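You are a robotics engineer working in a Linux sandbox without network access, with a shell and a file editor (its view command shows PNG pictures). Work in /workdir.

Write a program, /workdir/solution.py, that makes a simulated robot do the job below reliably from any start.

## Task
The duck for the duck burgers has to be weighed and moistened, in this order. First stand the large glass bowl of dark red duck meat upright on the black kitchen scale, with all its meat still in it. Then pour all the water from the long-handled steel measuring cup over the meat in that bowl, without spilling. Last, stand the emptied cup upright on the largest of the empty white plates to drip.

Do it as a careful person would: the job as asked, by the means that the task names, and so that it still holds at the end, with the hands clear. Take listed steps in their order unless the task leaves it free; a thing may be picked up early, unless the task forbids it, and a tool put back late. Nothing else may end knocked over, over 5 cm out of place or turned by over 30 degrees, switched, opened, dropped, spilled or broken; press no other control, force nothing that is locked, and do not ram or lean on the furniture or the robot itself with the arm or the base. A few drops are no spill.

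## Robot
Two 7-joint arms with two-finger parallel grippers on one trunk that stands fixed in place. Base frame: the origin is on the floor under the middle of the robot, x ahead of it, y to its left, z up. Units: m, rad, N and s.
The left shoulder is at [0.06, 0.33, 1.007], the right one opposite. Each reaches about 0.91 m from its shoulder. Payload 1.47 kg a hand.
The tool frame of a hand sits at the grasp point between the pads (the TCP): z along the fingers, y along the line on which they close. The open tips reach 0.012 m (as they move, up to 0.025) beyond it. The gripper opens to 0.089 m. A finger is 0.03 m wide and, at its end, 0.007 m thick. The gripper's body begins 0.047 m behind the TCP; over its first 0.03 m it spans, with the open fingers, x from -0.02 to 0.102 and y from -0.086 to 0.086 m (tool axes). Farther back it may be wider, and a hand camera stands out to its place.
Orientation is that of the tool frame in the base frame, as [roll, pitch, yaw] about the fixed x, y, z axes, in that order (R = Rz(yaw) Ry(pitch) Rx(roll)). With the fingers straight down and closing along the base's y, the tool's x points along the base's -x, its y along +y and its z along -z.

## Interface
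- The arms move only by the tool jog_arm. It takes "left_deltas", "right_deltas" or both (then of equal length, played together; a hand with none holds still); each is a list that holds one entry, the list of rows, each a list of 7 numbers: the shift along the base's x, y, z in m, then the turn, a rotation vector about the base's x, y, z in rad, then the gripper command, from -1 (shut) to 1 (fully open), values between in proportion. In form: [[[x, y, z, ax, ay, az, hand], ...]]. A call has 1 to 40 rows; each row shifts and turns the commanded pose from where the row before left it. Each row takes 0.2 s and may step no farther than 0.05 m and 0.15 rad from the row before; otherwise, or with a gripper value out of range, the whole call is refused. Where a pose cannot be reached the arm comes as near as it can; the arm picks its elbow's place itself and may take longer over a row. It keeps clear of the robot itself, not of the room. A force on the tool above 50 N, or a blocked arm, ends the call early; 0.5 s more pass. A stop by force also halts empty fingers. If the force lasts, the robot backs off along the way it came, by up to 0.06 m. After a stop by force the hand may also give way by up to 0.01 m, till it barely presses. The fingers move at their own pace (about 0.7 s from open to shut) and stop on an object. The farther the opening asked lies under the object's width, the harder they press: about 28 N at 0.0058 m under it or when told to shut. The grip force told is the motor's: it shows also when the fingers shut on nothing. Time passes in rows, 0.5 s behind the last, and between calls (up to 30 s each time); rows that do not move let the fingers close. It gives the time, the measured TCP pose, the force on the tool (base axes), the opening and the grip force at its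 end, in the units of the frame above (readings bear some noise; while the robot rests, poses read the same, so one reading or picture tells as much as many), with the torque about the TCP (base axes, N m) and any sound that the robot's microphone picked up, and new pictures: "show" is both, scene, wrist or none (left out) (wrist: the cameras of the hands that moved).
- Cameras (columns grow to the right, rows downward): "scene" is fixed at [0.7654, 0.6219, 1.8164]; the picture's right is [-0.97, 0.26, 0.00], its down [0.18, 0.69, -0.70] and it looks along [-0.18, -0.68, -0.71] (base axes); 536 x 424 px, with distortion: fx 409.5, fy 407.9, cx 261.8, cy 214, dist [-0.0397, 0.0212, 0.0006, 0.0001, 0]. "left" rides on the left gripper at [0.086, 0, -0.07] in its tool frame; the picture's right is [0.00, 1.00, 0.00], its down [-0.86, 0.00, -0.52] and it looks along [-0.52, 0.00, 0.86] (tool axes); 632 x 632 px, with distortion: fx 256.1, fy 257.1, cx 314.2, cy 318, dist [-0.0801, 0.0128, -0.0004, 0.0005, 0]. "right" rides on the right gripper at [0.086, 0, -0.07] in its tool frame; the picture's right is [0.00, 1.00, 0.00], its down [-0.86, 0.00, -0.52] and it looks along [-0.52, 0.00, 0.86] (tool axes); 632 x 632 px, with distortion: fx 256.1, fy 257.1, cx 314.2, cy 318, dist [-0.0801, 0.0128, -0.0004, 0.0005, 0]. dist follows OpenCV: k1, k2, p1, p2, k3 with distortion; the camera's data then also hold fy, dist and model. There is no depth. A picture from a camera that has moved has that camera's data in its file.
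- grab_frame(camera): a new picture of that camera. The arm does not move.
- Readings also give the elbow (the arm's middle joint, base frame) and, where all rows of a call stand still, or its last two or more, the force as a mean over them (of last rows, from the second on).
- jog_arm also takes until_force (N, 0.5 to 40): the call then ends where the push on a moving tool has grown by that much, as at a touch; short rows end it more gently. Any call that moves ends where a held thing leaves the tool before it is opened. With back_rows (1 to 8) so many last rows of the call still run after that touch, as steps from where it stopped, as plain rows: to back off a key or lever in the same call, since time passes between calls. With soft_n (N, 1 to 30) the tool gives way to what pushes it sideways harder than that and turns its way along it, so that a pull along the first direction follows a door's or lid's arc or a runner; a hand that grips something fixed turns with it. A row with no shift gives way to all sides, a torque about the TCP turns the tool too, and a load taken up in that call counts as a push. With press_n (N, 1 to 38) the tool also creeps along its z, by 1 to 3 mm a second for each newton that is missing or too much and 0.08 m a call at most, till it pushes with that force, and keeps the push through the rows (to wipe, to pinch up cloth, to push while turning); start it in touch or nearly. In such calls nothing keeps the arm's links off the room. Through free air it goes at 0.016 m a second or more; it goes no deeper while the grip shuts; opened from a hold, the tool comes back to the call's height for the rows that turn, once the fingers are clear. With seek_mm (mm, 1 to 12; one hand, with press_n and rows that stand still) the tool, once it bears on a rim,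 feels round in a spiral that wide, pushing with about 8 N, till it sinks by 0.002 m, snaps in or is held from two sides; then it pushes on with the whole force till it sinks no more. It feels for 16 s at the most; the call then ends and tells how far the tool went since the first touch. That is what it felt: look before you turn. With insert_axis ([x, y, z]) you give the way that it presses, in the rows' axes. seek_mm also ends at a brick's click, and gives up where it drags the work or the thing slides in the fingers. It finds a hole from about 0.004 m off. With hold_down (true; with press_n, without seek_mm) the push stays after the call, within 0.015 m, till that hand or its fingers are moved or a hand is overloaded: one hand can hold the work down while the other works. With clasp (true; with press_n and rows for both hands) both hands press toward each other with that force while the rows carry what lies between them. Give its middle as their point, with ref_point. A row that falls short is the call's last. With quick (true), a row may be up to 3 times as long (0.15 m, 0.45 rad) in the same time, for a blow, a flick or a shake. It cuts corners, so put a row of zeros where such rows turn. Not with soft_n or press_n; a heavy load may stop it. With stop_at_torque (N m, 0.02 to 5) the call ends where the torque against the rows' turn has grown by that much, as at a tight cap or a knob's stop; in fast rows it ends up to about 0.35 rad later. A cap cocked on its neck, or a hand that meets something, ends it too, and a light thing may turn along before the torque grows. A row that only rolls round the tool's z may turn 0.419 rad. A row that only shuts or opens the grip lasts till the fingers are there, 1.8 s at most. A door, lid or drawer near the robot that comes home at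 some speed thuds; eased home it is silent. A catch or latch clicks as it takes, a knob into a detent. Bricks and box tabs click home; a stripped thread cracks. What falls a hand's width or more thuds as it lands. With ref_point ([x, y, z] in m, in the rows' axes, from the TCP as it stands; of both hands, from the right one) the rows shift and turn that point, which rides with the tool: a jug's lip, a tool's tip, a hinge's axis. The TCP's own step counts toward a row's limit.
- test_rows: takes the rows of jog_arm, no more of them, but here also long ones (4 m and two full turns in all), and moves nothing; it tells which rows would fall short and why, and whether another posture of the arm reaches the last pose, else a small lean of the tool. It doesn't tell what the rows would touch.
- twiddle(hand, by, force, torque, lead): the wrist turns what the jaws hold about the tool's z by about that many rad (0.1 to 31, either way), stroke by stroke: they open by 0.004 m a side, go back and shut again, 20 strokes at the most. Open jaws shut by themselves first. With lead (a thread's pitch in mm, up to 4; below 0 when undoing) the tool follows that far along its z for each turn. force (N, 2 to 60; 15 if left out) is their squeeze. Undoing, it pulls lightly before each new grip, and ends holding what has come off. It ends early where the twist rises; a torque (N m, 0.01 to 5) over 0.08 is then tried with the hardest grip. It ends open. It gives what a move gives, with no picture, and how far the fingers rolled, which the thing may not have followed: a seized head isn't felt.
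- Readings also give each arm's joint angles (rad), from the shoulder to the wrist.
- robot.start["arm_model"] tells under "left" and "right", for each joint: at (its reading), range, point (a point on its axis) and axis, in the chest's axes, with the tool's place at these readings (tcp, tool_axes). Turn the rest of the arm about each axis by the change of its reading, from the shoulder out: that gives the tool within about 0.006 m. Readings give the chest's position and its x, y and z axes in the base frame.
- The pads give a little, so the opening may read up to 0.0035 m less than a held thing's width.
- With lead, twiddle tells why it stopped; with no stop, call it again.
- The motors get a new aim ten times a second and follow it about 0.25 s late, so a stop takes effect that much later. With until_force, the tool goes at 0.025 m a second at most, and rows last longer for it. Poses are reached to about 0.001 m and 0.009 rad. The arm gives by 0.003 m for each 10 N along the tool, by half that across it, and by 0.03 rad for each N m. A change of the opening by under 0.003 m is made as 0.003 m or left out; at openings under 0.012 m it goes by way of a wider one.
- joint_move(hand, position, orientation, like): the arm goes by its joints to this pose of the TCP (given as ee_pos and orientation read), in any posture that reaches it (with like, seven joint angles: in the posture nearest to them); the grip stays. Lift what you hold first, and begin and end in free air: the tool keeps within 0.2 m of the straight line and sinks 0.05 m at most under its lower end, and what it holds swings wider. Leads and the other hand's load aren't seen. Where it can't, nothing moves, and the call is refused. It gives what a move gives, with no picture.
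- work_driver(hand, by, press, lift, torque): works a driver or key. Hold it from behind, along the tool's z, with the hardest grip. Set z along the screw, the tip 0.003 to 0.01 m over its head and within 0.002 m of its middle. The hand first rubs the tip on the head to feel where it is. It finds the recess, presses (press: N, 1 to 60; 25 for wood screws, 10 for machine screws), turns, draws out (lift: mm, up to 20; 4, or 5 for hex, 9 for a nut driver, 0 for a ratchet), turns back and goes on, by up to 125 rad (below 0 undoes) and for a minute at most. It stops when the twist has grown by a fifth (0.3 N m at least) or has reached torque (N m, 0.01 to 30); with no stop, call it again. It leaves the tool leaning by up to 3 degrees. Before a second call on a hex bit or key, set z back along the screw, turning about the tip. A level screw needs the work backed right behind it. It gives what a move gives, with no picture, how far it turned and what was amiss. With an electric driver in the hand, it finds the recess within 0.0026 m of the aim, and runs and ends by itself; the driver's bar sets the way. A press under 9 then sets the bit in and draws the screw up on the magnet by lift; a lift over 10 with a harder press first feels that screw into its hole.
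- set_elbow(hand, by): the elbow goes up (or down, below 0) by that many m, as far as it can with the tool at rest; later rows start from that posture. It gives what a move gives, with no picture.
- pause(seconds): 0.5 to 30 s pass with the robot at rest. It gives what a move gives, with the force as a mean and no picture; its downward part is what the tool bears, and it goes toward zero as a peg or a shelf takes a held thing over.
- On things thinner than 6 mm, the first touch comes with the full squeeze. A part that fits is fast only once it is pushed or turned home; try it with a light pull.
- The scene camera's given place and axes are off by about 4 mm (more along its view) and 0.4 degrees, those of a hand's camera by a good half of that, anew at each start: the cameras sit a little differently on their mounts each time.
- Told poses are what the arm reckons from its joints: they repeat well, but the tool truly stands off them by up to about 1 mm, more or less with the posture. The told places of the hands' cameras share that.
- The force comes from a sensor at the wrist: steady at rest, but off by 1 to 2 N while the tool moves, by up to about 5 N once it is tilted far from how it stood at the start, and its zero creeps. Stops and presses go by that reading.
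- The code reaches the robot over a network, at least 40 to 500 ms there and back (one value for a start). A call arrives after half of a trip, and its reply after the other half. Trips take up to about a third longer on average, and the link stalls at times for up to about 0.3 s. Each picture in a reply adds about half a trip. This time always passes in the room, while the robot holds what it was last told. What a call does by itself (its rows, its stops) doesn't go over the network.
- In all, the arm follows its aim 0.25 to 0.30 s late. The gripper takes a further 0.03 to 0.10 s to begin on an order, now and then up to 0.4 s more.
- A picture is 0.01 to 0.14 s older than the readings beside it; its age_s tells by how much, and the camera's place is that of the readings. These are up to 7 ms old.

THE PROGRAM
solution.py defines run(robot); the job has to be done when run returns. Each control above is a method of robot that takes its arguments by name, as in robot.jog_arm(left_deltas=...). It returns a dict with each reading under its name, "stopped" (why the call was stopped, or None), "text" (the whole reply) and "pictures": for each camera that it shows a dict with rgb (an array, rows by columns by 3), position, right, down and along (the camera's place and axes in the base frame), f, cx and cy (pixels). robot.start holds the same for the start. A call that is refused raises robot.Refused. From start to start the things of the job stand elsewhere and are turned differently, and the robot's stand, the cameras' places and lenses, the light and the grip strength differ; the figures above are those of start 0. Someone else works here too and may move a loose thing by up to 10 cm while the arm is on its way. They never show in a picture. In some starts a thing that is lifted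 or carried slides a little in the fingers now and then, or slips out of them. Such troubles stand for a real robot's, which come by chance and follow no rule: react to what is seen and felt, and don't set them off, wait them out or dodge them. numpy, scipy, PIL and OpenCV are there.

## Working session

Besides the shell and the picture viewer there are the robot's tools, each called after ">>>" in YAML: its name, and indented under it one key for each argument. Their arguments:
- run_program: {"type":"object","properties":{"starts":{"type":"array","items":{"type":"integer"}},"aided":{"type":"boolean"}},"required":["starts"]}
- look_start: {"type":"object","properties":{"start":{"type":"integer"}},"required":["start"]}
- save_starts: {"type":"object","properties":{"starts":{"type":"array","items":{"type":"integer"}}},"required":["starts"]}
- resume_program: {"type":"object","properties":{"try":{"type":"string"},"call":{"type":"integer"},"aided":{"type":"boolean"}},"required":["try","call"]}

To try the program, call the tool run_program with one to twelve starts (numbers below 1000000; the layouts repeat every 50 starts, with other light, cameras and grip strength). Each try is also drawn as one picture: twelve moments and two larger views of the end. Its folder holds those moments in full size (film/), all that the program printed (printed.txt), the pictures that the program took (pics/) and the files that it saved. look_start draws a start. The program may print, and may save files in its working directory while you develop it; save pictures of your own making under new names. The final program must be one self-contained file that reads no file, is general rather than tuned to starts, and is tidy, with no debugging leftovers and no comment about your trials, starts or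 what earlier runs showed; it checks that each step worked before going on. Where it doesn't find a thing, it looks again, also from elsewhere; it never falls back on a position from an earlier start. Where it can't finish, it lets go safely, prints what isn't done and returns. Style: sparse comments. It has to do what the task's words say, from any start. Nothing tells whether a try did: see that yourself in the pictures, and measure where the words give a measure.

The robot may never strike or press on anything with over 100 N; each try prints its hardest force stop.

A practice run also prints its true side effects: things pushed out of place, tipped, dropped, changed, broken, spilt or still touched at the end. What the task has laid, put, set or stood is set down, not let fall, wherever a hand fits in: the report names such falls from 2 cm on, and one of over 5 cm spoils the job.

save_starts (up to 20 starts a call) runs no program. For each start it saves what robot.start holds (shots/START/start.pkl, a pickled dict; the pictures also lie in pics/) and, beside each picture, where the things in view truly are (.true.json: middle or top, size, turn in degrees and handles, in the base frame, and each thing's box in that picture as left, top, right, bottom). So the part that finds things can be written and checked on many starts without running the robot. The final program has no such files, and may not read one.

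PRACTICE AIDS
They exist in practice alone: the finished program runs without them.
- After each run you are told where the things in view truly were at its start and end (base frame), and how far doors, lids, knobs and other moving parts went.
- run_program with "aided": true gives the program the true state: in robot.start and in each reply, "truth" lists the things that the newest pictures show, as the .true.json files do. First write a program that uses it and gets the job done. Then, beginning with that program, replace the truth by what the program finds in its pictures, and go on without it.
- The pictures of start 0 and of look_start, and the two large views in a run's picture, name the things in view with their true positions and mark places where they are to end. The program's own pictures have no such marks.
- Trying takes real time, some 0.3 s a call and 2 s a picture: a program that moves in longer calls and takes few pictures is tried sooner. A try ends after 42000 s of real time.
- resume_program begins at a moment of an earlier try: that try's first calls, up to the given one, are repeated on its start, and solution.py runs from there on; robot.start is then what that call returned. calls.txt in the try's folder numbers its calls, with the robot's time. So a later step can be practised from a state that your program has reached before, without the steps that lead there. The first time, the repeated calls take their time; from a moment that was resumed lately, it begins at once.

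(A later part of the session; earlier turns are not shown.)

```bash
cd /workdir && cat src/1_core.py src/3_arm.py
```

```text
"""Weigh the duck, moisten it from the measuring cup and stand the cup on the plate."""
from collections import namedtuple
from contextlib import suppress
from functools import partial
from itertools import product

import cv2
import numpy as np
from numpy import radians as rad
from numpy.linalg import inv, norm, pinv
from scipy import ndimage
from scipy.spatial.transform import Rotation

COUNTER = 0.93
BOWL_RADIUS, BOWL_HEIGHT, BOWL_FLARE = 0.076, 0.075, rad(23)
CUP_RADIUS, CUP_HEIGHT, HANDLE_END, HANDLE_WIDTH = 0.0393, 0.052, 0.126, 0.016
PLATE_RADIUS, PLATE_HEIGHT, PLATE_WELL = 0.1, 0.019, 0.006
SCALE_LENGTH, SCALE_WIDTH, SCALE_HEIGHT, PAN_OFFSET = 0.22, 0.17, 0.018, 0.018
HERBS_RADIUS, HERBS_HEIGHT = 0.06, 0.055
LOW_CLUTTER, TALL_CLUTTER = 0.06, 0.22
ALOFT = COUNTER + TALL_CLUTTER + 0.08
NEARBY = 0.14

OPEN = 0.089
CAMERA = np.array([0.086, 0.0, -0.07])
WRIST_BACK, WRIST_SIDE = 0.2465, 0.076
FOLDED, STRETCHED = 0.16, 0.643
SLIGHT, BARRED = 0.5, 100
UP = np.array([0.0, 0.0, 1.0])


class Trouble(Exception):
    """A step did not work."""


def penalty(value, easy, limit):
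    """Nothing on the easy side, 1 at the limit and prohibitive beyond it."""
    share = max((value - easy) / (limit - easy), 0.0)
    return share ** 2 + (BARRED if share > 1 else 0)


# Geometry. A pose is a 4 x 4 matrix; a thing's origin is the middle of its foot.

def pose(position=(0, 0, 0), axes=np.eye(3)):
    out = np.eye(4)
    out[:3, :3], out[:3, 3] = axes, position
    return out


def heading(angle):
    return np.stack([np.cos(angle), np.sin(angle), np.zeros_like(angle)], -1)


def azimuth(vector):
    return np.arctan2(vector[1], vector[0])


def wrap(angle):
    return (angle + np.pi) % (2 * np.pi) - np.pi


def turn(vector):
    return Rotation.from_rotvec(vector).as_matrix()


def upright(x, y, z, yaw=0.0):
    return pose((x, y, z), turn(yaw * UP))


def shifted(frame, by):
    return pose(by) @ frame


def raised(frame, by):
    return shifted(frame, by * UP)


def backed(tool, by):
    return tool @ pose((0, 0, -by))


def twisted(twists):
    """Poses for rows of shift and rotation vector."""
    out = np.tile(np.eye(4), (len(twists), 1, 1))
    out[:, :3, :3], out[:, :3, 3] = turn(twists[:, 3:]), twists[:, :3]
    return out


def apply(frame, points):
    return np.asarray(points) @ frame[:3, :3].T + frame[:3, 3]


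def difference(a, b):
    """Shift and rotation vector from pose a to pose b."""
    return b[:3, 3] - a[:3, 3], Rotation.from_matrix(b[:3, :3] @ a[:3, :3].T).as_rotvec()


def between(a, b, share):
    shift, spin = difference(a, b)
    return pose(a[:3, 3] + share * shift, turn(share * spin) @ a[:3, :3])


def apart(a, b):
    return norm(a[:2, 3] - b[:2, 3])


def grid(*axes):
    return np.stack(np.meshgrid(*axes, indexing="ij"), -1).reshape(-1, len(axes))


def circle(radius, height=0.0, count=72):
    return radius * heading(np.linspace(0, 2 * np.pi, count, endpoint=False)) + height * UP


def tool_axes(toward, lean):
    """Fingers leaning from straight down toward an azimuth, the camera on top."""
    z = heading(toward) * np.sin(lean) - UP * np.cos(lean)
    x = heading(toward) * np.cos(lean) + UP * np.sin(lean)
    return np.column_stack([x, np.cross(z, x), z])


# Motion

class Kinematics:
    """An arm's joints. On a jogged path they take the least motion that does it, which can lead
    into their limits or drop the elbow, so paths are played through here first."""

    def __init__(self, model, chest):
        self.zero, self.limits = np.array(model["at"]), np.array(model["range"])
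        self.points, self.axes = np.add(model["point"], chest), np.array(model["axis"])
        self.tool = pose(np.add(model["tcp"], chest), np.transpose(model["tool_axes"]))

    def forward(self, joints):
        """The tool's pose, and a point and the direction of each joint's axis."""
        frame, points, axes = np.eye(4), [], []
        turns = turn(self.axes * (joints - self.zero)[:, None])
        for point, axis, turned in zip(self.points, self.axes, turns):
            points.append(apply(frame, point))
            axes.append(frame[:3, :3] @ axis)
            frame = frame @ pose(point - turned @ point, turned)
        return frame @ self.tool, np.array(points), np.array(axes)

    def easy_posture(self, tool):
        """Rough joint angles with the elbow up and the shoulder facing the wrist."""
        facing = azimuth(backed(tool, WRIST_BACK)[:3, 3] - self.points[0])
        return np.array([self.axes[0, 2] * facing, -0.3, 0, 1.7, 0, 1.0, 0])

    def strain(self, joints, path):
        """Cost of a path from these joint angles on."""
        (tool, points, axes), postures, elbows = self.forward(joints), [joints], []
        for goal in path:
            shift, spin = difference(tool, goal)
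            for left in range(int(max(norm(shift) / 0.012, norm(spin) / 0.06)) + 1, 0, -1):
                jacobian = np.c_[np.cross(axes, tool[:3, 3] - points), axes].T
                joints = joints + pinv(jacobian) @ np.concatenate(difference(tool, goal)) / left
                tool, points, axes = self.forward(joints)
                postures.append(joints)
                elbows.append(points[3, 2])
        margin = np.min([postures - self.limits[:, 0], self.limits[:, 1] - postures], axis=(0, 1))
        return (penalty(margin[::2].min(), 0.7, 0.1) + penalty(margin[1::2].min(), 0.3, 0.05)
                + penalty(min(elbows) - COUNTER, 0.2, 0.13)
                + penalty(abs(np.diff(postures, axis=0)).max(), 0.12, 0.5))


class Arm:
    def __init__(self, robot, name):
        self.robot, self.name = robot, name
        self.model = Kinematics(robot.start["arm_model"][name], robot.start["chest position"])
        self.shoulder = self.model.points[0]
        self.side = np.sign(self.shoulder[1])
        self.opening = OPEN
        self.parked = False
        self.read(robot.start)

    def read(self, reply):
        axes = Rotation.from_euler("xyz", reply[self.name + "_orientation"]).as_matrix()
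        self.tool = pose(reply[self.name + "_ee_pos"], axes)
        self.joints = np.array(reply[self.name + "_joint angles"])
        self.width = reply[self.name + "_width"]
        self.load = -reply[self.name + "_wrist_force"][2]
        return not reply["stopped"]

    def bearing(self, thing):
        return azimuth(thing[:3, 3] - self.shoulder)

    def stretch(self, tool):
        """Least distance from shoulder to wrist with the tool at this pose."""
        span = backed(tool, WRIST_BACK)[:3, 3] - self.shoulder
        along = span @ tool[:3, 2]
        return np.hypot(along, norm(span - along * tool[:3, 2]) - WRIST_SIDE)

    def rows(self, poses):
        grip = 2 * self.opening / OPEN - 1
        return [[*np.concatenate(difference(a, b)).tolist(), grip] for a, b in zip(poses, poses[1:])]

    def jog(self, poses, **options):
        return self.read(self.robot.jog_arm(**{self.name + "_deltas": [self.rows(poses)]}, **options))

    def strain(self, path, afresh=False):
        """Cost of a path from here, or afresh from an easy posture above its first pose."""
        if afresh:
            return self.model.strain(self.model.easy_posture(path[0]), [self.above(path[0]), *path])
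        return self.model.strain(self.joints, path)

    def can_follow(self, path):
        reply = self.robot.test_rows(**{self.name + "_deltas": [self.rows([self.tool, *path])]})
        return "fall short" not in reply["text"]

    def follow(self, path, speed=0.1, spin=0.4, **options):
        """Glide through the poses at these mean speeds. False if the arm was stopped."""
        self.parked = False
        path = [self.tool, *path]
        steps = [difference(a, b) for a, b in zip(path, path[1:])]
        times = np.cumsum([0] + [max(norm(s) / speed, norm(t) / spin, 1e-3) for s, t in steps])
        calls = int(np.ceil(times[-1] / 7.6))
        count = max(2, int(np.ceil(times[-1] / calls / 0.2)))
        ease = (1 - np.cos(np.pi * np.arange(1, count + 1) / count)) / 2
        for call in range(calls):
            places = np.interp((call + ease) / calls * times[-1], times, np.arange(len(path)))
            places = np.minimum(places, len(path) - 1 - 1e-9)
            poses = [between(path[int(i)], path[int(i) + 1], i % 1) for i in places]
            if not self.jog([self.tool, *poses, poses[-1]], **options):
                return False
            shift, twist = difference(self.tool, poses[-1])
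            if norm(shift) > 0.012 or norm(twist) > 0.09:
                raise Trouble(f"the {self.name} arm fell short of its aim")
        return True

    def move(self, *path, **options):
        if not self.follow(path, **options):
            raise Trouble(f"the {self.name} arm was stopped on its way")

    def set_opening(self, opening):
        self.opening = opening
        self.jog([self.tool] * 4)

    def wait(self, seconds):
        self.read(self.robot.pause(seconds=seconds))

    def rise(self, height, speed=0.1):
        """Go up to this height, drawing in as far as the reach demands."""
        if self.tool[2, 3] < height - 0.005:
            self.move(self.within_reach(raised(self.tool, height - self.tool[2, 3])), speed=speed)

    def within_reach(self, tool):
        for _ in range(80):
            if self.stretch(tool) <= STRETCHED - 0.02:
                break
            tool = shifted(tool, -0.005 * heading(self.bearing(backed(tool, WRIST_BACK))))
        return tool

    def above(self, tool):
        return self.within_reach(raised(tool, max(ALOFT - tool[2, 3], 0)))

    def contorted(self):
        off = abs(self.joints - self.model.easy_posture(self.tool))
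        return off[0] > 0.7 or off[4] > 1.7

    def unwind(self):
        """Roll the empty hand to the middle of its range."""
        self.rise(ALOFT)
        axis = self.model.forward(self.joints)[2][6]
        self.move(pose(self.tool[:3, 3], turn(-self.joints[6] * axis) @ self.tool[:3, :3]), spin=0.45)

    def swing(self, tool):
        """Go up and over to high above a pose, and take the easiest posture on offer there."""
        self.rise(ALOFT)
        self.parked = False
        tool = self.above(tool)
        if self.strain([tool]) < SLIGHT and self.can_follow([tool]):
            self.move(tool, speed=0.15)
        with suppress(self.robot.Refused):
            self.read(self.robot.joint_move(
                hand=self.name, position=tool[:3, 3].tolist(), like=self.model.easy_posture(tool).tolist(),
                orientation=Rotation.from_matrix(tool[:3, :3]).as_euler("xyz").tolist()))
        if norm(difference(self.tool, tool)[0]) > 0.02:
            raise Trouble(f"the {self.name} arm could not swing over")

    def park(self):
        if not self.parked:
            self.swing(pose(self.shoulder + (0.34, 0.17 * self.side, 0.33),
                            tool_axes(rad(-20) * self.side, rad(55))))
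            self.parked = True

    def hover(self, tool):
        """Go to a pose above the low clutter."""
        if self.parked or self.contorted() or self.strain([tool]) > SLIGHT:
            self.swing(tool)
        self.move(tool, speed=0.13)

    def viewpoint(self, thing, height):
        toward = self.bearing(thing)
        axes = tool_axes(toward, rad(50))
        camera = thing[:3, 3] + height * UP - 0.32 * height * heading(toward)
        return self.within_reach(pose(camera - axes @ CAMERA, axes))
```

```bash
cd /workdir && cat src/4_plan.py src/5_job.py
```

```text
# Planning. Shapes are rows of balls: x, y, z, radius. A grip is a thing's pose in the tool frame.
# A plan either takes the tool to a goal, or pours over a lip with the tool toward an azimuth.

Plan = namedtuple("Plan", "cost arm grip goal lip toward", defaults=(None, None, None))
LIFT = 0.02
BULK = {"bowl": (BOWL_RADIUS, BOWL_HEIGHT), "herbs": (HERBS_RADIUS, HERBS_HEIGHT),
        "plate": (PLATE_RADIUS, PLATE_HEIGHT), "scale": (SCALE_LENGTH / 2, SCALE_HEIGHT)}
POUR_TILTS = rad(np.arange(0, 111, 10))

FINGERS = np.array([(x, side * y, z, r) for side in (-1, 1) for x, y, z, r in (
    (-0.009, 0.044, 0.009, 0.008), (0.009, 0.044, 0.009, 0.008),
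    (0, 0.052, -0.02, 0.015), (0, 0.067, -0.047, 0.019))])
HAND = np.array([
    (0, -0.05, -0.075, 0.024), (0, 0.05, -0.075, 0.024), (0, 0, -0.075, 0.03),
    (-0.015, 0, -0.1, 0.04), (0, 0, -0.14, 0.048), (0, 0, -0.19, 0.045), (0, 0, -0.245, 0.055),
    (0.05, 0, -0.09, 0.018), (0.086, 0, -0.08, 0.026)])
CUP = np.vstack([
    np.c_[np.vstack([circle(CUP_RADIUS, h, 16) for h in (0, CUP_HEIGHT)]), np.full(32, 0.002)],
    [(x, 0, CUP_HEIGHT, HANDLE_WIDTH / 2) for x in np.linspace(0.05, HANDLE_END - 0.005, 5)]])


def cup_grip(handle, lean, depth, short=0.0):
    """The handle at this angle from the fingers' direction, the pads this deep under the rim."""
    return inv(upright(0, 0, 0, -rad(handle)) @ pose((-short, 0, CUP_HEIGHT - depth), tool_axes(0.0, rad(lean))))


RIM_GRIPS = [cup_grip(*grip) for grip in (
    *product((-13, 13, -39, 39), (44, 50, 55), (0.008, 0.016)),
    *product((-167, 167), (39, 43), [0.014]), *product((-167, 167), [47], [0.008]),
    *product((-142, 142), [39], [0.012]), *product((-142, 142), [43], [0.008]))]
# A cradle has one finger under the handle, which bears the cup should it slip between the pads.
CRADLES = [cup_grip(handle, 66, 0.028, 0.004) for handle in (-90, 90)]


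def placed(frame, balls):
    return np.c_[apply(frame, balls[:, :3]), balls[:, 3]]


def hand_balls(arm, tool):
    """The hand behind its fingers, with the wrist on the shoulder's side or below."""
    back, along = backed(tool, WRIST_BACK)[:3, 3], tool[:3, 2]
    sides = [v - (v @ along) * along for v in (arm.shoulder - back, -UP)]
    wrists = [(*(back + WRIST_SIDE * v / (norm(v) + 1e-9)), 0.045) for v in sides]
    return np.vstack([placed(tool, HAND), wrists])


def cheapest(options):
    return min(options, key=lambda option: option[0])


def dearer(plan, by):
    return plan._replace(cost=plan.cost + by)


def ranked(plans):
    return sorted((plan for plan in plans if plan.cost < BARRED), key=lambda plan: plan.cost)


def stand_off(grasp):
    return raised(backed(grasp, 0.05), 0.025)


def pan_of(scale):
    return scale @ pose((-PAN_OFFSET, 0, SCALE_HEIGHT))


def pouring(grip, bowl, lip, toward, tilt):
    """Tool pose with the cup tilted over its lip, as low over the bowl's middle as is safe."""
    cup = pose(axes=turn(tilt * np.cross(UP, heading(lip))))
    cup = pose(axes=turn((toward - azimuth((cup @ inv(grip))[:3, 2])) * UP)) @ cup
    cup = shifted(cup, -apply(cup, CUP_RADIUS * heading(lip) + CUP_HEIGHT * UP))
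    tool = cup @ inv(grip)
    x, y, z, radius = np.vstack([placed(cup, CUP), placed(tool, FINGERS), placed(tool, HAND)]).T
    out = np.hypot(x, y) - BOWL_RADIUS
    dip = np.maximum(out - radius - 0.015, 0) + np.clip(-out - radius - 0.015, 0, 0.012)
    lift = np.max(radius - z - dip) + np.interp(tilt, rad([0, 40]), [0.04, 0.016])
    return shifted(tool, bowl[:3, 3] + (BOWL_HEIGHT + lift) * UP)


class Planner:
    """Chooses grips and poses. Beside the stretch of counter that the job's things span,
    anything up to a bottle's height may stand, so the hands keep out of there."""

    def __init__(self, arms, places):
        self.arms, self.places = arms, places
        self.failed = []
        spots = np.array([place[:2, 3] for place in places.values()])
        self.right, self.left = spots[:, 1].min() - 0.2, spots[:, 1].max() + 0.13
        self.front = spots[:, 0].min() - 0.13

    def cost(self, arm, tool, grip=None, clutter=LOW_CLUTTER):
        """Cost of a pose for the arm's reach and for what may stand about unseen."""
        hand = hand_balls(arm, tool)
        balls = np.vstack([hand, placed(tool, FINGERS)])
        stretch = arm.stretch(tool)
        cost = penalty(stretch, 0.59, STRETCHED) + penalty(stretch, 0.25, FOLDED)
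        cost += penalty(abs(wrap(azimuth(tool[:3, 2]) - arm.bearing(tool))), 0, rad(75))
        if clutter:
            cost += penalty(np.min(hand[4:, 2] - hand[4:, 3]) - COUNTER - clutter, 0.025, 0.005)
        if grip is not None:
            balls = np.vstack([balls, placed(tool @ grip, CUP)])
        x, y, z, radius = balls.T
        gap = np.max([np.minimum(self.left - y, y - self.right), self.front - x,
                      z - COUNTER - TALL_CLUTTER], axis=0) - radius
        return cost + penalty(gap.min(), 0.05, 0.005)

    def clearance(self, balls, name):
        place, (radius, height) = self.places[name], BULK[name]
        out = np.maximum(norm(balls[:, :2] - place[:2, 3], axis=1) - radius, 0)
        over = np.maximum(balls[:, 2] - place[2, 3] - height, 0)
        return np.min(np.hypot(out, over) - balls[:, 3])

    def crowding(self, balls):
        return sum(200 * max(0.008 - self.clearance(balls, name), 0) for name in BULK if name in self.places)

    def cost_among_things(self, arm, tool, **options):
        balls = np.vstack([hand_balls(arm, tool), placed(tool, FINGERS)])
        return (self.cost(arm, tool, **options) + self.crowding(balls)
                + penalty(self.clearance(balls, "bowl"), 0.03, 0.002))

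    def passage(self, arm, grip, start, end):
        """How crowded the straight way is for the hand with the cup."""
        tools = [between(start, end, share) for share in np.linspace(0, 1, 7)]
        return max(self.crowding(np.vstack([hand_balls(arm, tool), placed(tool, FINGERS), placed(tool @ grip, CUP)]))
                   for tool in tools)

    def failures(self, arm, grip):
        steps = [difference(plan.grip, grip) for plan in self.failed if plan.arm is arm]
        return 3 * sum(norm(shift) < 0.02 and norm(spin) < rad(12) for shift, spin in steps)

    def taking(self, arm, grip, cup, **options):
        """Cost of coming in for this grip on the cup at this place."""
        tools = [backed(cup @ inv(grip), by) for by in (0, 0.035, 0.07)]
        return max(self.cost_among_things(arm, tool, **options) for tool in tools) + self.failures(arm, grip)

    @staticmethod
    def standing(arm, grip, place, cost):
        """Cost and tool pose for standing a held thing upright at a place."""
        straight = arm.bearing(place) - azimuth(inv(grip)[:3, 2])
        tools = [upright(*place[:3, 3], straight + aside) @ inv(grip)
                 for aside in rad([0, -10, 10, -25, 25])]
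        return cheapest((cost(arm, raised(tool, 0.015)), tool) for tool in tools)

    def on_scale(self, arm, grip):
        return self.standing(arm, grip, pan_of(self.places["scale"]), self.cost)

    def on_plate(self, arm, grip):
        plate, options = self.places["plate"], []
        for short in (0.0, 0.008, 0.016):
            place = shifted(plate, PLATE_WELL * UP - short * heading(arm.bearing(plate)))
            cost, tool = self.standing(arm, grip, place, self.cost_among_things)
            options.append((cost + 35 * short, tool))
        return cheapest(options)

    def on_counter(self, place, arm, grip):
        start, tool = self.places["cup"] @ inv(grip), place @ inv(grip)
        return (self.cost_among_things(arm, tool)
                + 3 * self.passage(arm, grip, raised(start, LIFT), raised(tool, LIFT))), tool

    def bowl_plans(self, meat, at_hand):
        """Pinches of the bowl's wall, best where no meat lies against it."""
        bowl, plans = self.places["bowl"], []
        for arm, at, lean in product(self.arms, rad(np.arange(0, 360, 5)), rad([-50, -42, 42, 50])):
            out, along = heading(at), np.cross(UP, heading(at))
            across = out * np.cos(BOWL_FLARE) - UP * np.sin(BOWL_FLARE)
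            downhill = -UP * np.cos(BOWL_FLARE) - out * np.sin(BOWL_FLARE)
            z = downhill * np.cos(lean) + along * np.sin(lean)
            y = across * np.sign(np.cross(across, z)[2])
            point = bowl[:3, 3] + BOWL_HEIGHT * UP + (BOWL_RADIUS - 0.0015) * out + 0.015 * downhill
            tool = pose(point - 0.002 * np.sign(lean) * along, np.column_stack([np.cross(y, z), y, z]))
            if arm.stretch(tool) > STRETCHED:
                continue
            cost = self.cost(arm, raised(tool, 0.02)) + 2 * (abs(lean) - rad(42))
            if cost < BARRED:
                grip = inv(tool) @ bowl
                onward, goal = self.on_scale(arm, grip)
                gap = np.min(norm(meat - bowl[:2, 3] - 0.054 * out[:2], axis=1), initial=0.03)
                cost += 4 * (1 - gap / 0.03) ** 2 + self.failures(arm, grip) + 0.5 * (arm is not at_hand)
                cost += 0.3 * (1 - np.cos(at - azimuth(self.places["scale"][:3, 3] - bowl[:3, 3])))
                plans.append(Plan(cost + onward, arm, grip, goal))
        return ranked(plans)

    def cup_plans(self, aim):
        """Grips at the cup's rim, the deeper the better, to take it where the aim says."""
        plans = []
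        for arm, grip in product(self.arms, RIM_GRIPS):
            cost = self.taking(arm, grip, self.places["cup"]) + 150 * (inv(grip)[2, 3] - CUP_HEIGHT + 0.016)
            if cost < BARRED:
                onward, goal = aim(arm, grip)
                plans.append(Plan(cost + onward, arm, grip, goal))
        return ranked(plans)

    def pour_path(self, plan, grip, tilts):
        return [pouring(grip, self.places["bowl"], plan.lip, plan.toward, tilt) for tilt in tilts]

    def pours(self, arm, grip):
        """Plans with each lip, on the side away from the handle, and tool azimuth that will do."""
        bowl, ahead, plans = self.places["bowl"], azimuth(inv(grip)[:3, 2]), []
        for side, aside in product(rad([45, 62, 75]), rad([-30, -15, 0, 15, 30, 45])):
            plan = Plan(0, arm, grip, lip=ahead + np.sign(ahead) * side, toward=arm.bearing(bowl) + aside)
            tools = self.pour_path(plan, grip, rad([0, 25, 45, 65, 90, 110]))
            fall = np.mean([tool[2, 3] for tool in tools[2:]]) - bowl[2, 3] - BOWL_HEIGHT
            cost = max(self.cost(arm, tool, grip) for tool in tools) + 25 * fall
            if cost < BARRED:
                plans.append(dearer(plan, cost + arm.strain(tools, afresh=True)))
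        return ranked(plans)

    def pour_plans(self):
        """Plans that cradle the cup from the counter's front, or first turn it so that they can."""
        def cradling(place):
            return [dearer(plan, self.taking(plan.arm, plan.grip, place, clutter=None)
                           + self.crowding(placed(place, CUP))
                           + penalty(abs(azimuth((place @ inv(plan.grip))[:3, 2])), rad(15), rad(50)))
                    for plan in pours]

        cup = self.places["cup"]
        pours = [plan for arm, grip in product(self.arms, CRADLES) for plan in self.pours(arm, grip)[:1]]
        places = [shifted(cup, (0, aside, 0)) @ upright(0, 0, 0, yaw)
                  for aside, yaw in product((0, -0.03, 0.03), rad(np.arange(-90, 91, 15)))]
        costs = [min((plan.cost for plan in cradling(place)), default=BARRED) + 5 * apart(place, cup)
                 for place in places]
        turns = [dearer(plan, costs[best] + 1) for best in np.argsort(costs)[:15]
                 for plan in self.cup_plans(partial(self.on_counter, places[best]))]
        return ranked(cradling(cup) + turns)

    def to_bowl(self, plan, tool, grip):
        goal = self.pour_path(plan, grip, [0])[0]
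        return [raised(tool, goal[2, 3] - tool[2, 3]), goal]

    def route(self, name, plan):
        """The tool's way from before the grasp to where the thing is wanted."""
        grasp = self.places[name] @ inv(plan.grip)
        if plan.goal is None:
            onward = self.to_bowl(plan, grasp, plan.grip) + self.pour_path(plan, plan.grip, POUR_TILTS)
        else:
            onward = [plan.arm.within_reach(raised(tool, 0.08)) for tool in (grasp, plan.goal)] + [plan.goal]
        return [stand_off(grasp), grasp, *onward]

    def choose(self, name, plans, afresh):
        """The best of the ranked plans once the strain on the joints is counted, or None."""
        best = None
        for plan in plans[:60]:
            bound = best.cost if best else BARRED
            if plan.cost < bound:
                plan = dearer(plan, 2 * plan.arm.strain(self.route(name, plan), afresh))
                best = plan if plan.cost < bound else best
        return best


# The job

# Opening to come in with, opening to squeeze with, and the widths that mean a good grip.
Jaws = namedtuple("Jaws", "open shut least most")
JAWS = {"bowl": Jaws(0.032, 0.0, 0.002, 0.013), "cup": Jaws(OPEN, 0.06, 0.073, 0.083)}
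SUPPORTS = {"scale": (0.095, SCALE_HEIGHT), "plate": (0.08, PLATE_WELL)}
OUTLOOKS = [(0.34, 0.24, 15), (0.48, 0.08, 0), (0.46, 0.42, 35)]
FAR_ERROR = 0.035
TOUCH = 3.5
ROUNDS = 12


class Job:
    def __init__(self, robot):
        self.robot = robot
        self.arms = [Arm(robot, "right"), Arm(robot, "left")]
        self.places = {}
        self.planner = None
        self.held = self.grip = None
        self.meat = None
        self.poured = False
        self.doubts = set()

    # Looking

    def view(self, camera=None):
        camera = camera or self.arm.name
        hiding = [apply(arm.tool, shape) for arm in self.arms if arm.name == camera
                  for shape in (PALM, *finger_shapes(arm.width))]
        if self.held:
            hiding.append(apply(self.arm.tool @ self.grip, OPAQUE[self.held]))
        return View(self.robot.grab_frame(camera=camera)["pictures"][camera], hiding)

    def find(self, view, name, around, reach=NEARBY):
        """Like View.find, with the bowl or the cup at the height of what it stands on."""
        place = view.find(name, around, reach)
        if place is None or name not in JAWS:
            return place
        level = COUNTER + max((height for support, (radius, height) in SUPPORTS.items()
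                               if support in self.places and apart(place, self.places[support]) < radius),
                              default=0)
        if abs(level - place[2, 3]) < 0.002:
            return place
        return view.find(name, upright(*place[:2, 3], level), 0.04)

    def note(self, name, place, error):
        """Keep a thing's known place unless a sighting differs by more than it may be off."""
        if name not in self.places or apart(place, self.places[name]) > error:
            self.places[name] = place

    def use(self, arm):
        for other in self.arms:
            if other is not arm:
                other.park()
        self.arm = arm

    def survey(self, *needed):
        """Search the counter from high up, from one outlook after another, till these are found."""
        missing = [name for name in LOOKS if name in needed or name not in self.places]
        arms = sorted(self.arms, key=lambda arm: arm is not self.arm)
        for arm, (ahead, inward, toward) in product(arms, OUTLOOKS):
            self.use(arm)
            arm.swing(pose(arm.shoulder + (ahead, -inward * arm.side, 0.3),
                           tool_axes(-rad(toward) * arm.side, rad(46))))
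            view = self.view()
            for name in list(missing):
                place = self.find(view, name, self.places[name]) if name in self.places else None
                if place is None:
                    place = self.find(view, name, upright(0.7, 0, COUNTER), 0.6)
                if place is not None:
                    self.note(name, place, FAR_ERROR)
                    missing.remove(name)
            if not set(missing) & set(needed):
                return
        raise Trouble("not found standing upright: " + ", ".join(name for name in missing if name in needed))

    def inspect(self, name):
        """Measure a thing's place from close above it, and give the view."""
        for height in (0.29, 0.29, 0.36, 0.26):
            before = self.places[name]
            self.use(min(self.arms, key=lambda arm: self.planner.cost(arm, arm.viewpoint(before, height))
                         + BARRED / 2 * (arm is not self.arm)))
            self.arm.hover(self.arm.viewpoint(before, height))
            view = self.view()
            place = self.find(view, name, before)
            if place is None:
                self.survey(name)
            else:
                self.places[name] = place
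                if apart(place, before) < 0.04:
                    return view
        raise Trouble(f"the {name} could not be made out from close by")

    def inspect_bowl(self):
        """Measure the bowl's place and give the points that its meat covers."""
        meat = self.inspect("bowl").meat(self.places["bowl"])
        self.meat = self.meat or len(meat)
        if len(meat) < 0.7 * self.meat:
            self.doubts.add("the bowl seems to hold less meat than before")
        return meat

    def glance(self, name):
        """Check without moving, by any camera, where a thing stands now. False if none shows it."""
        before = self.places[name]
        other = next(arm.name for arm in self.arms if arm is not self.arm)
        for camera, error in ((self.arm.name, 0.005), (other, FAR_ERROR), ("scene", FAR_ERROR)):
            place = self.find(self.view(camera), name, before)
            if place is not None:
                if place[:3, 0] @ before[:3, 0] < 0:
                    place = place @ upright(0, 0, 0, np.pi)
                self.note(name, place, error)
                return True
        return False

    def bowl_on_scale(self):
        return apart(self.places["bowl"], pan_of(self.places["scale"])) < 0.035

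    def cup_on_plate(self):
        return apart(self.places["cup"], self.places["plate"]) < 0.032

    def seen_in_hand(self, name, grip):
        picture = self.robot.grab_frame(camera=self.arm.name)["pictures"][self.arm.name]
        return View(picture, [apply(self.arm.tool, PALM)]).in_hand(name, self.arm.tool, grip)

    def gripping(self):
        return JAWS[self.held].least < self.arm.width < JAWS[self.held].most

    def check_grip(self):
        """Follow the held thing if it has slid in the fingers, and say whether it has."""
        if not self.gripping():
            raise Trouble(f"the {self.held} is not held properly")
        grip = self.seen_in_hand(self.held, self.grip)
        if grip is None:
            return False
        shift, spin = difference(inv(self.grip), inv(grip))
        slid = norm(shift) > 0.009 or norm(spin) > rad(8)
        if slid:
            self.grip = grip
        return slid

    # Handling

    def look_again(self, name, plan):
        before, place = self.places[name], self.find(self.view(), name, self.places[name])
        if place is None:
            self.planner.failed.append(plan)
            raise Trouble(f"the {name} is not to be seen before the fingers")
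        self.places[name] = place
        shift, spin = difference(before, place)
        if norm(shift) > 0.015 or norm(spin) > rad(12):
            raise Trouble(f"the {name} has been moved")

    def reach_for(self, name, plan):
        """Bring the open fingers round a thing, looking on the way, and give the plan as it now stands."""
        arm, planner = self.arm, self.planner
        grip = inv(plan.grasp) @ self.places[name]
        arm.opening = JAWS[name].open
        arm.hover(arm.within_reach(raised(stand_off(plan.grasp), 0.06)))
        self.look_again(name, plan)
        arm.move(stand_off(self.places[name] @ inv(grip)))
        self.look_again(name, plan)
        grasp = self.places[name] @ inv(grip)
        plan = plan._replace(grasp=grasp)
        final = planner.choose(name, [plan] if plan.lip is None else planner.pours(plan), afresh=False)
        if not (final and arm.can_follow(planner.route(name, final))
                and arm.follow([backed(grasp, 0.04), grasp], speed=0.03, until_force=6)):
            planner.failed.append(plan)
            raise Trouble(f"the {name} could not be taken this way")
        if self.seen_in_hand(name, grip) is None:
            raise Trouble(f"the {name} is not between the fingers")
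        return final

    def pick(self, name, plans):
        plan = self.planner.choose(name, plans, afresh=True)
        if plan is None:
            raise Trouble(f"no grasp of the {name} is within reach")
        self.use(plan.arm)
        plan = self.reach_for(name, plan)
        self.arm.set_opening(JAWS[name].shut)
        if not JAWS[name].least < self.arm.width < JAWS[name].most:
            self.planner.failed.append(plan)
            self.arm.set_opening(JAWS[name].open)
            raise Trouble(f"the fingers did not shut on the {name} alone")
        self.held, self.grip = name, inv(self.arm.tool) @ self.places[name]
        self.arm.move(raised(self.arm.tool, LIFT), speed=0.03)
        if self.check_grip() and len(self.planner.failed) < 3:
            self.planner.failed.append(plan)
            raise Trouble(f"the {name} slid in the fingers as it was lifted")
        return plan

    def carry(self, tool, height):
        """Take the held thing, its foot at this height, to above where this tool pose puts it."""
        arm = self.arm
        arm.rise(arm.tool[2, 3] + height - (arm.tool @ self.grip)[2, 3], speed=0.06)
        arm.move(arm.within_reach(raised(tool, height - (tool @ self.grip)[2, 3])), speed=0.08)
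        self.check_grip()

    def set_down(self, tool):
        """Lower the held thing till it bears on its support, and let go. An early touch is tried again."""
        arm = self.arm
        arm.move(raised(tool, np.clip(arm.tool[2, 3] - tool[2, 3], 0.01, 0.03)), speed=0.06)
        arm.wait(0.5)
        hanging = arm.load
        for depth, early in ((0.008, 0.008), (0.02, 0.04)):
            touched = not arm.follow([raised(tool, -depth)], speed=0.01, until_force=TOUCH)
            if arm.load < hanging - 2.5 or touched and arm.tool[2, 3] < tool[2, 3] + early:
                return self.release((tool @ self.grip)[2, 3])
        raise Trouble(f"nothing bears the {self.held} where it was to stand")

    def release(self, level):
        self.places[self.held] = upright(*(self.arm.tool @ self.grip)[:2, 3], level)
        self.arm.set_opening(JAWS[self.held].open)
        self.held = None
        self.withdraw()

    def withdraw(self):
        arm = self.arm
        if arm.tool[2, 3] < COUNTER + 0.16:
            arm.move(backed(arm.tool, 0.035), raised(backed(arm.tool, 0.06), 0.03), speed=0.05)
        arm.opening = OPEN

    def let_go(self):
        """Stand what is held back where it came from, or else below the hand, and get clear."""
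        arm = self.arm
        arm.wait(1.0)
        if self.held and arm.width < JAWS[self.held].shut + 0.002:
            self.doubts.add(f"the {self.held} slipped out of the fingers"
                            + (" and may have spilt" if self.held == "cup" and not self.poured else ""))
            self.places[self.held] = upright(*(arm.tool @ self.grip)[:2, 3], COUNTER)
            self.held = None
        if not self.held:
            return self.withdraw()
        home = self.places[self.held] @ inv(self.grip)
        try:
            if apart(arm.tool, home) > 0.02:
                arm.rise(home[2, 3] + (0.14 if self.held == "cup" else 0.085), speed=0.06)
                arm.move(pose(arm.tool[:3, 3], home[:3, :3]),
                         arm.within_reach(raised(home, arm.tool[2, 3] - home[2, 3])), speed=0.08)
            self.set_down(home)
        except Trouble:
            if not self.held:
                raise
            lowest = pose((*arm.tool[:2, 3], home[2, 3] - 0.02), arm.tool[:3, :3])
            arm.follow([lowest], speed=0.015, until_force=TOUCH)
            self.release(COUNTER)

    # The steps

    def weigh(self):
        meat = self.inspect_bowl()
        if self.bowl_on_scale():
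            return
        arm = self.pick("bowl", self.planner.bowl_plans(meat, self.arm)).arm
        for short in (0.2, 0.0):
            tool = self.planner.on_scale(arm, self.grip)[1]
            share = min(short / max(apart(arm.tool, tool), 0.01), 1)
            self.carry(between(tool, arm.tool, share), COUNTER + LOW_CLUTTER + 0.025)
            self.glance("scale")
        self.stand(self.planner.on_scale, "scale")
        self.inspect_bowl()

    def stand(self, aim, support):
        cost, tool = aim(self.arm, self.grip)
        if cost >= BARRED:
            raise Trouble(f"the {support} is out of this hand's reach")
        if apart(self.arm.tool, tool) > 0.04:
            self.carry(tool, (self.arm.tool @ self.grip)[2, 3])
        self.set_down(aim(self.arm, self.grip)[1])

    def tilt(self, plan, tilts, spin):
        self.arm.move(*self.planner.pour_path(plan, self.grip, tilts), speed=0.06, spin=spin)
        return self.check_grip()

    def pour(self):
        self.inspect("cup")
        self.glance("plate")
        plan = self.pick("cup", self.planner.cup_plans(full=True))
        seen = self.glance("bowl")
        if self.bowl_on_scale():
            for tool in self.planner.to_bowl(plan, self.arm.tool, self.grip):
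                self.arm.move(tool, speed=0.07)
            self.check_grip()
            self.tilt(plan, POUR_TILTS[:3], 0.25)
            seen |= self.glance("bowl")
        if not (seen and self.bowl_on_scale()):
            self.let_go()
            self.inspect("bowl")
            raise Trouble("the bowl was not seen on the scale")
        for first in (2, 5, 8):
            slid = self.tilt(plan, POUR_TILTS[first:first + 4], 0.15)
        if slid:
            self.tilt(plan, POUR_TILTS[-1:], 0.15)
        self.arm.wait(2.0)
        if not self.gripping() or (self.arm.tool @ self.grip)[2, 2] > np.cos(rad(100)):
            raise Trouble("the cup was not tipped far enough to empty it")
        self.poured = True
        self.tilt(plan, POUR_TILTS[:4:-1], 0.42)
        self.tilt(plan, POUR_TILTS[5::-1], 0.42)

    def rest_cup(self):
        if not self.held:
            self.inspect("plate")
            self.inspect("cup")
            if self.cup_on_plate():
                return
            self.pick("cup", self.planner.cup_plans(full=False))
        seen = self.glance("plate")
        for height in (SCALE_HEIGHT + BOWL_HEIGHT + 0.028, LOW_CLUTTER):
            cost, tool = self.planner.on_plate(self.arm, self.grip)
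            if cost < BARRED:
                if self.arm.strain([raised(tool, height), tool]) > 2 * SLIGHT:
                    self.arm.swing(tool)
                self.carry(tool, COUNTER + height)
                seen |= self.glance("plate")
        if not seen:
            raise Trouble("the plate is not to be seen")
        self.stand(self.planner.on_plate, "plate")
        self.inspect("cup")
        self.glance("plate")

    def undone(self):
        """The steps that are still to do, in their order."""
        known = self.planner is not None
        steps = ((self.weigh, "stand the bowl on the scale", known and self.bowl_on_scale()),
                 (self.pour, "pour the water over the meat", self.poured),
                 (self.rest_cup, "stand the cup on the plate",
                  self.poured and not self.held and self.cup_on_plate()))
        return [(step, words) for step, words, done in steps if not done]

    def advance(self):
        if self.planner is None:
            for arm in self.arms:
                arm.unwind()
            self.survey("scale", "plate", "bowl", "cup")
            self.planner = Planner(self.arms, self.places)
        step, _ = self.undone()[0]
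        step()
        if not self.undone():
            self.inspect_bowl()
            self.glance("cup")


def run(robot):
    job = Job(robot)
    reason = "it did not hold when checked"
    try:
        for _ in range(ROUNDS):
            try:
                job.advance()
            except (Trouble, robot.Refused) as trouble:
                reason = trouble
                job.let_go()
            if not job.undone():
                break
        job.arm.rise(ALOFT)
    except (Trouble, robot.Refused) as trouble:
        reason = trouble
    for doubt in job.doubts:
        print(f"Note: {doubt}.")
    if job.undone():
        print(f"Not done: {'; '.join(words for _, words in job.undone())} ({reason}).")
    else:
        print("The bowl is on the scale, the water is poured and the cup is on the plate.")
```

```bash
cd /workdir && cat src/2_vision.py
```

```text
# Vision. A thing's look is made of parts: lines that show as edges and patches of a colour.
# Round parts look the same however the thing is turned.

Part = namedtuple("Part", "weight shows points")
Look = namedtuple("Look", "round turned enough")


def ring(radius, height):
    points = circle(radius, height, 64)
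    return np.vstack([points, points[:1]])


def disc(radii, height):
    return np.vstack([circle(radius, height, 14) for radius in radii])


def scale_border(margin):
    x, y, z = ring(1.0, SCALE_HEIGHT - 0.002).T
    size = np.maximum(abs(x), abs(y))
    return np.c_[x / size * (SCALE_LENGTH / 2 + margin), y / size * (SCALE_WIDTH / 2 + margin), z]


def handle_line(*offsets):
    return grid(np.linspace(CUP_RADIUS + 0.01, HANDLE_END - 0.008, 14), offsets, [CUP_HEIGHT])


BOWL_RIM = [Part(0.2, "edge", ring(BOWL_RADIUS + by, BOWL_HEIGHT)) for by in (-0.002, 0, 0.002)]
LOOKS = {
    "scale": Look(
        [Part(0.3, "black", disc((0.05, 0.075), SCALE_HEIGHT)),
         Part(-0.15, "grey", circle(0.15, SCALE_HEIGHT, 30))],
        [Part(0.5, "edge", scale_border(0)),
         Part(0.3, "grey", scale_border(-0.01)[::2]),
         Part(-0.3, "grey", scale_border(0.014)[::2]),
         Part(-0.15, "black", grid((0.077, 0.087), np.linspace(-0.025, 0.025, 6), [SCALE_HEIGHT]))], 0.68),
    "plate": Look(
        [Part(0.5, "edge", ring(PLATE_RADIUS, PLATE_HEIGHT)),
         Part(0.5, "white", disc((0.06, 0.08, 0.092), PLATE_HEIGHT)),
         Part(-0.4, "white", circle(PLATE_RADIUS + 0.01, PLATE_HEIGHT, 30))], [], 0.58),
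    "bowl": Look([*BOWL_RIM, Part(0.6, "meat", disc((0.012, 0.024, 0.036), 0.045))], [], 0.58),
    "cup": Look(
        [Part(0.5, "edge", ring(CUP_RADIUS, CUP_HEIGHT)),
         Part(0.15, "grey", disc((0.018, 0.032), CUP_HEIGHT)),
         Part(0.15, "steel", disc((0.018, 0.032), CUP_HEIGHT)),
         Part(-0.15, "steel", circle(0.05, CUP_HEIGHT, 24))],
        [Part(0.12, "edge", handle_line(-HANDLE_WIDTH / 2)),
         Part(0.12, "edge", handle_line(HANDLE_WIDTH / 2)),
         Part(0.1, "grey", handle_line(0)),
         Part(-0.05, "grey", handle_line(-HANDLE_WIDTH, HANDLE_WIDTH))], 0.75),
    "herbs": Look(
        [Part(0.5, "edge", ring(HERBS_RADIUS, HERBS_HEIGHT)),
         Part(0.5, "green", disc((0.012, 0.026), 0.025))], [], 0.45),
}
HELD_LOOKS = {
    "bowl": BOWL_RIM,
    "cup": [Part(0.4, "edge", ring(CUP_RADIUS, CUP_HEIGHT)), Part(0.2, "edge", ring(0.036, 0.002))],
}
OPAQUE = {
    "bowl": np.vstack([circle(0.03, 0.005), circle(0.055, 0.05)]),
    "cup": np.vstack([circle(CUP_RADIUS), circle(CUP_RADIUS, CUP_HEIGHT)]),
}
PALM = grid([0.03], (-0.055, 0, 0.055), (-0.047, -0.08))


def finger_shapes(width):
    """Corners of the fingers and their links in the tool frame."""
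    pad = width / 2
    tip = np.sqrt(0.055 ** 2 - (pad - 0.009) ** 2) - 0.031
    finger = [(pad, tip), (pad + 0.007, tip), (pad + 0.011, tip - 0.045), (pad, tip - 0.045)]
    link = [(pad, tip - 0.035), (pad + 0.012, tip - 0.038), (pad + 0.032, tip - 0.06),
            (0.06, -0.09), (0.01, -0.075)]
    return [np.array([(x, side * y, z) for x in (-0.015, 0.015) for y, z in profile])
            for side in (-1, 1) for profile in (finger, link)]


def ramp(value, low, high):
    return np.clip((value - low) / (high - low), 0, 1)


def colour_maps(log_rgb):
    """How far each pixel has each colour, whatever the picture's cast and brightness."""
    green = log_rgb[..., 1]
    red, blue = log_rgb[..., 0] - green, log_rgb[..., 2] - green
    for spread in (0.3, 0.15, 0.1):
        neutral = (abs(red) < spread) & (abs(blue) < 0.7 * spread) & (green > 3.6) & (green < 5.5)
        if neutral.any():
            red, blue = red - np.median(red[neutral]), blue - np.median(blue[neutral])
    wood = (red > 0.25) & (blue < -0.2)
    light = green - np.median(green[wood] if wood.any() else green)
    grey = ramp(np.hypot(red, blue), 0.26, 0.14)
    white = grey * ramp(light, 0.1, 0.4)
    crimson = ramp(red, 0.25, 0.4) * ramp(red, 1.2, 1.0) * ramp(blue + 0.15 * red, -0.07, 0.0)
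    return {"grey": grey, "white": white, "steel": grey - white,
            "black": grey * ramp(light, -0.15, -0.5),
            "meat": crimson * ramp(light + red, -0.85, -0.6),
            "green": ramp(red, 0.16, 0.06) * ramp(blue, -0.08, -0.18) * ramp(light, -0.2, -0.5)}


def edge_field(log_rgb):
    """Gradient directions with doubled angle, so that an edge's polarity does not matter."""
    gx, gy = (cv2.Sobel(log_rgb, cv2.CV_32F, dx, 1 - dx, scale=1 / 8) for dx in (1, 0))
    strength = cv2.GaussianBlur((gx * gx + gy * gy).sum(2), (0, 0), 1.0) + 0.05 ** 2
    return np.dstack([(gx * gx - gy * gy).sum(2), 2 * (gx * gy).sum(2)]) / strength[..., None]


class View:
    """A picture as maps of colour and edge direction, blank where the given shapes hide it."""

    def __init__(self, picture, hiding=()):
        self.picture = picture
        self.position = np.asarray(picture["position"], np.float32)
        self.axes = np.array([picture[name] for name in ("right", "down", "along")], np.float32)
        log_rgb = np.log(cv2.GaussianBlur(picture["rgb"].astype(np.float32), (0, 0), 0.9) + 8)
        hidden = np.zeros(log_rgb.shape[:2], np.uint8)
        for shape in hiding:
            cv2.fillConvexPoly(hidden, cv2.convexHull(self.project(shape).astype(np.int32)), 1)
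        self.free = 1 - cv2.dilate(hidden, np.ones((9, 9))).astype(np.float32)
        self.colours = {name: share * self.free for name, share in colour_maps(log_rgb).items()}
        edges = edge_field(log_rgb) * self.free[..., None]
        self.edges = [cv2.GaussianBlur(edges, (0, 0), blur) for blur in (4.0, 2.2, 1.2)]

    def project(self, points):
        x, y, z = np.moveaxis((np.asarray(points, np.float32) - self.position) @ self.axes.T, -1, 0)
        z = np.maximum(z, 0.45 * np.hypot(x, y) + 1e-6)
        x, y = x / z, y / z
        square = x * x + y * y
        k1, k2, p1, p2, k3 = map(float, self.picture.get("dist", (0,) * 5))
        gain = 1 + square * (k1 + square * (k2 + square * k3)) + 2 * p1 * y + 2 * p2 * x
        fx, fy = self.picture["f"], self.picture.get("fy", self.picture["f"])
        return np.stack([self.picture["cx"] + fx * (x * gain + p2 * square),
                         self.picture["cy"] + fy * (y * gain + p1 * square)], -1)

    @staticmethod
    def sample(image, pixels):
        return cv2.remap(image, pixels.astype(np.float32), None, cv2.INTER_LINEAR)

    def score(self, parts, poses, sharpness):
        """How well the picture shows these parts at each of the poses."""
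        if len(poses) > 4000:
            return np.concatenate([self.score(parts, half, sharpness) for half in np.array_split(poses, 2)])
        total = np.zeros(len(poses))
        for weight, shows, points in parts:
            pixels = self.project(points @ poses[:, :3, :3].transpose(0, 2, 1) + poses[:, None, :3, 3])
            if shows == "edge":
                dx, dy = np.moveaxis(np.diff(pixels, axis=1), -1, 0)
                pixels = (pixels[:, 1:] + pixels[:, :-1]) / 2
                a, b = np.moveaxis(self.sample(self.edges[sharpness], pixels), -1, 0)
                values = (a * (dy * dy - dx * dx) - 2 * b * dx * dy) / (dx * dx + dy * dy + 1e-6)
            else:
                values = self.sample(self.colours[shows], pixels)
            seen = self.sample(self.free, pixels).mean(1)
            lacking = np.maximum(0.5 - seen, 0)
            total += weight * (values.mean(1) + lacking * (weight < 0)) / (seen + lacking)
        return total

    def refine(self, parts, before, after, twists, steps):
        """Score and pose of the best fit near the twists, which act between the two poses."""
        moves = grid(*[(-1, 0, 1)] * len(steps)) @ steps
        for level, keep in enumerate((30, 20, 10, 5, 3, 1)):
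            if level:
                twists = np.unique((twists[:, None] + moves / 2 ** level).reshape(-1, 6).round(6), axis=0)
            scores = self.score(parts, before @ twisted(twists) @ after, min(level, 2))
            twists = twists[np.argsort(-scores)[:keep]]
        return scores.max(), before @ twisted(twists)[0] @ after

    def candidates(self, name, around, reach):
        look, around = LOOKS[name], pose(around[:3, 3])
        step = np.clip(6 * norm(around[:3, 3] - self.position) / self.picture["f"], 0.004, 0.011)
        span = np.arange(-np.ceil(reach / step), np.ceil(reach / step) + 1) * step
        places = grid(span, span, [0], [0], [0], [0])
        scores = self.score(look.round, around @ twisted(places), 0)
        peaks = np.flatnonzero(scores == ndimage.maximum_filter(scores.reshape(len(span), -1), 7).ravel())
        near = np.arange(-2, 3) * (0.012 if name == "scale" else step / 2)
        nearby = grid(near, near, [0], [0], [0], rad(np.arange(0, 360, 5)) if look.turned else [0])
        steps = np.diag([step, step, 0.01, 0, 0, rad(5)])[[0, 1, 2, 5] if look.turned else [0, 1, 2]]
        return [self.refine(look.round + look.turned, around, np.eye(4), places[peak] + nearby, steps)
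                for peak in peaks[np.argsort(-scores[peaks])[:7 if reach > NEARBY else 3]]]

    def find(self, name, around, reach):
        """Pose of a thing that stands upright within reach of a place and at its height, or None."""
        score, place = max(self.candidates(name, around, reach), key=lambda fit: fit[0])
        return raised(place, around[2, 3] - place[2, 3]) if score > LOOKS[name].enough else None

    def in_hand(self, name, tool, grip):
        """Pose in the tool frame of a thing that may have slid or swung between the pads, or None."""
        forward = np.cross((0, 1, 0), grip[:3, 2])
        forward /= norm(forward)
        pads = pose(axes=np.column_stack([forward, (0, 1, 0), np.cross(forward, (0, 1, 0))]))
        unit = np.array([0.003] * 3 + [rad(4)] * 3)
        slides, swings = range(-9, 5), range(-6, 7)
        if name == "cup":
            wide, free = grid(range(-5, 6), [0], slides, [0], swings, [0]), [0, 1, 2, 4]
        else:
            wide, free = grid([0], [0], slides, swings, swings, [0]), [1, 2, 3, 4]
        kept, slid = (
            self.refine(HELD_LOOKS[name], tool @ pads, inv(pads) @ grip, twists * unit, np.diag(unit)[free])
            for twists in (wide[abs(wide).sum(1) <= 1], wide))
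        score, thing = slid if slid[0] > kept[0] + 0.04 else kept
        return inv(tool) @ thing if score > 0.22 else None

    def meat(self, bowl):
        """Points of a 3 mm grid over the bowl at which meat shows."""
        span = np.arange(-BOWL_RADIUS, BOWL_RADIUS, 0.003)
        points = grid(span, span, [0.042])
        points = points[norm(points[:, :2], axis=1) < BOWL_RADIUS - 0.008] + bowl[:3, 3]
        share = self.sample(cv2.GaussianBlur(self.colours["meat"], (0, 0), 3), self.project(points[None]))
        return points[share[0] > 0.4, :2]
```

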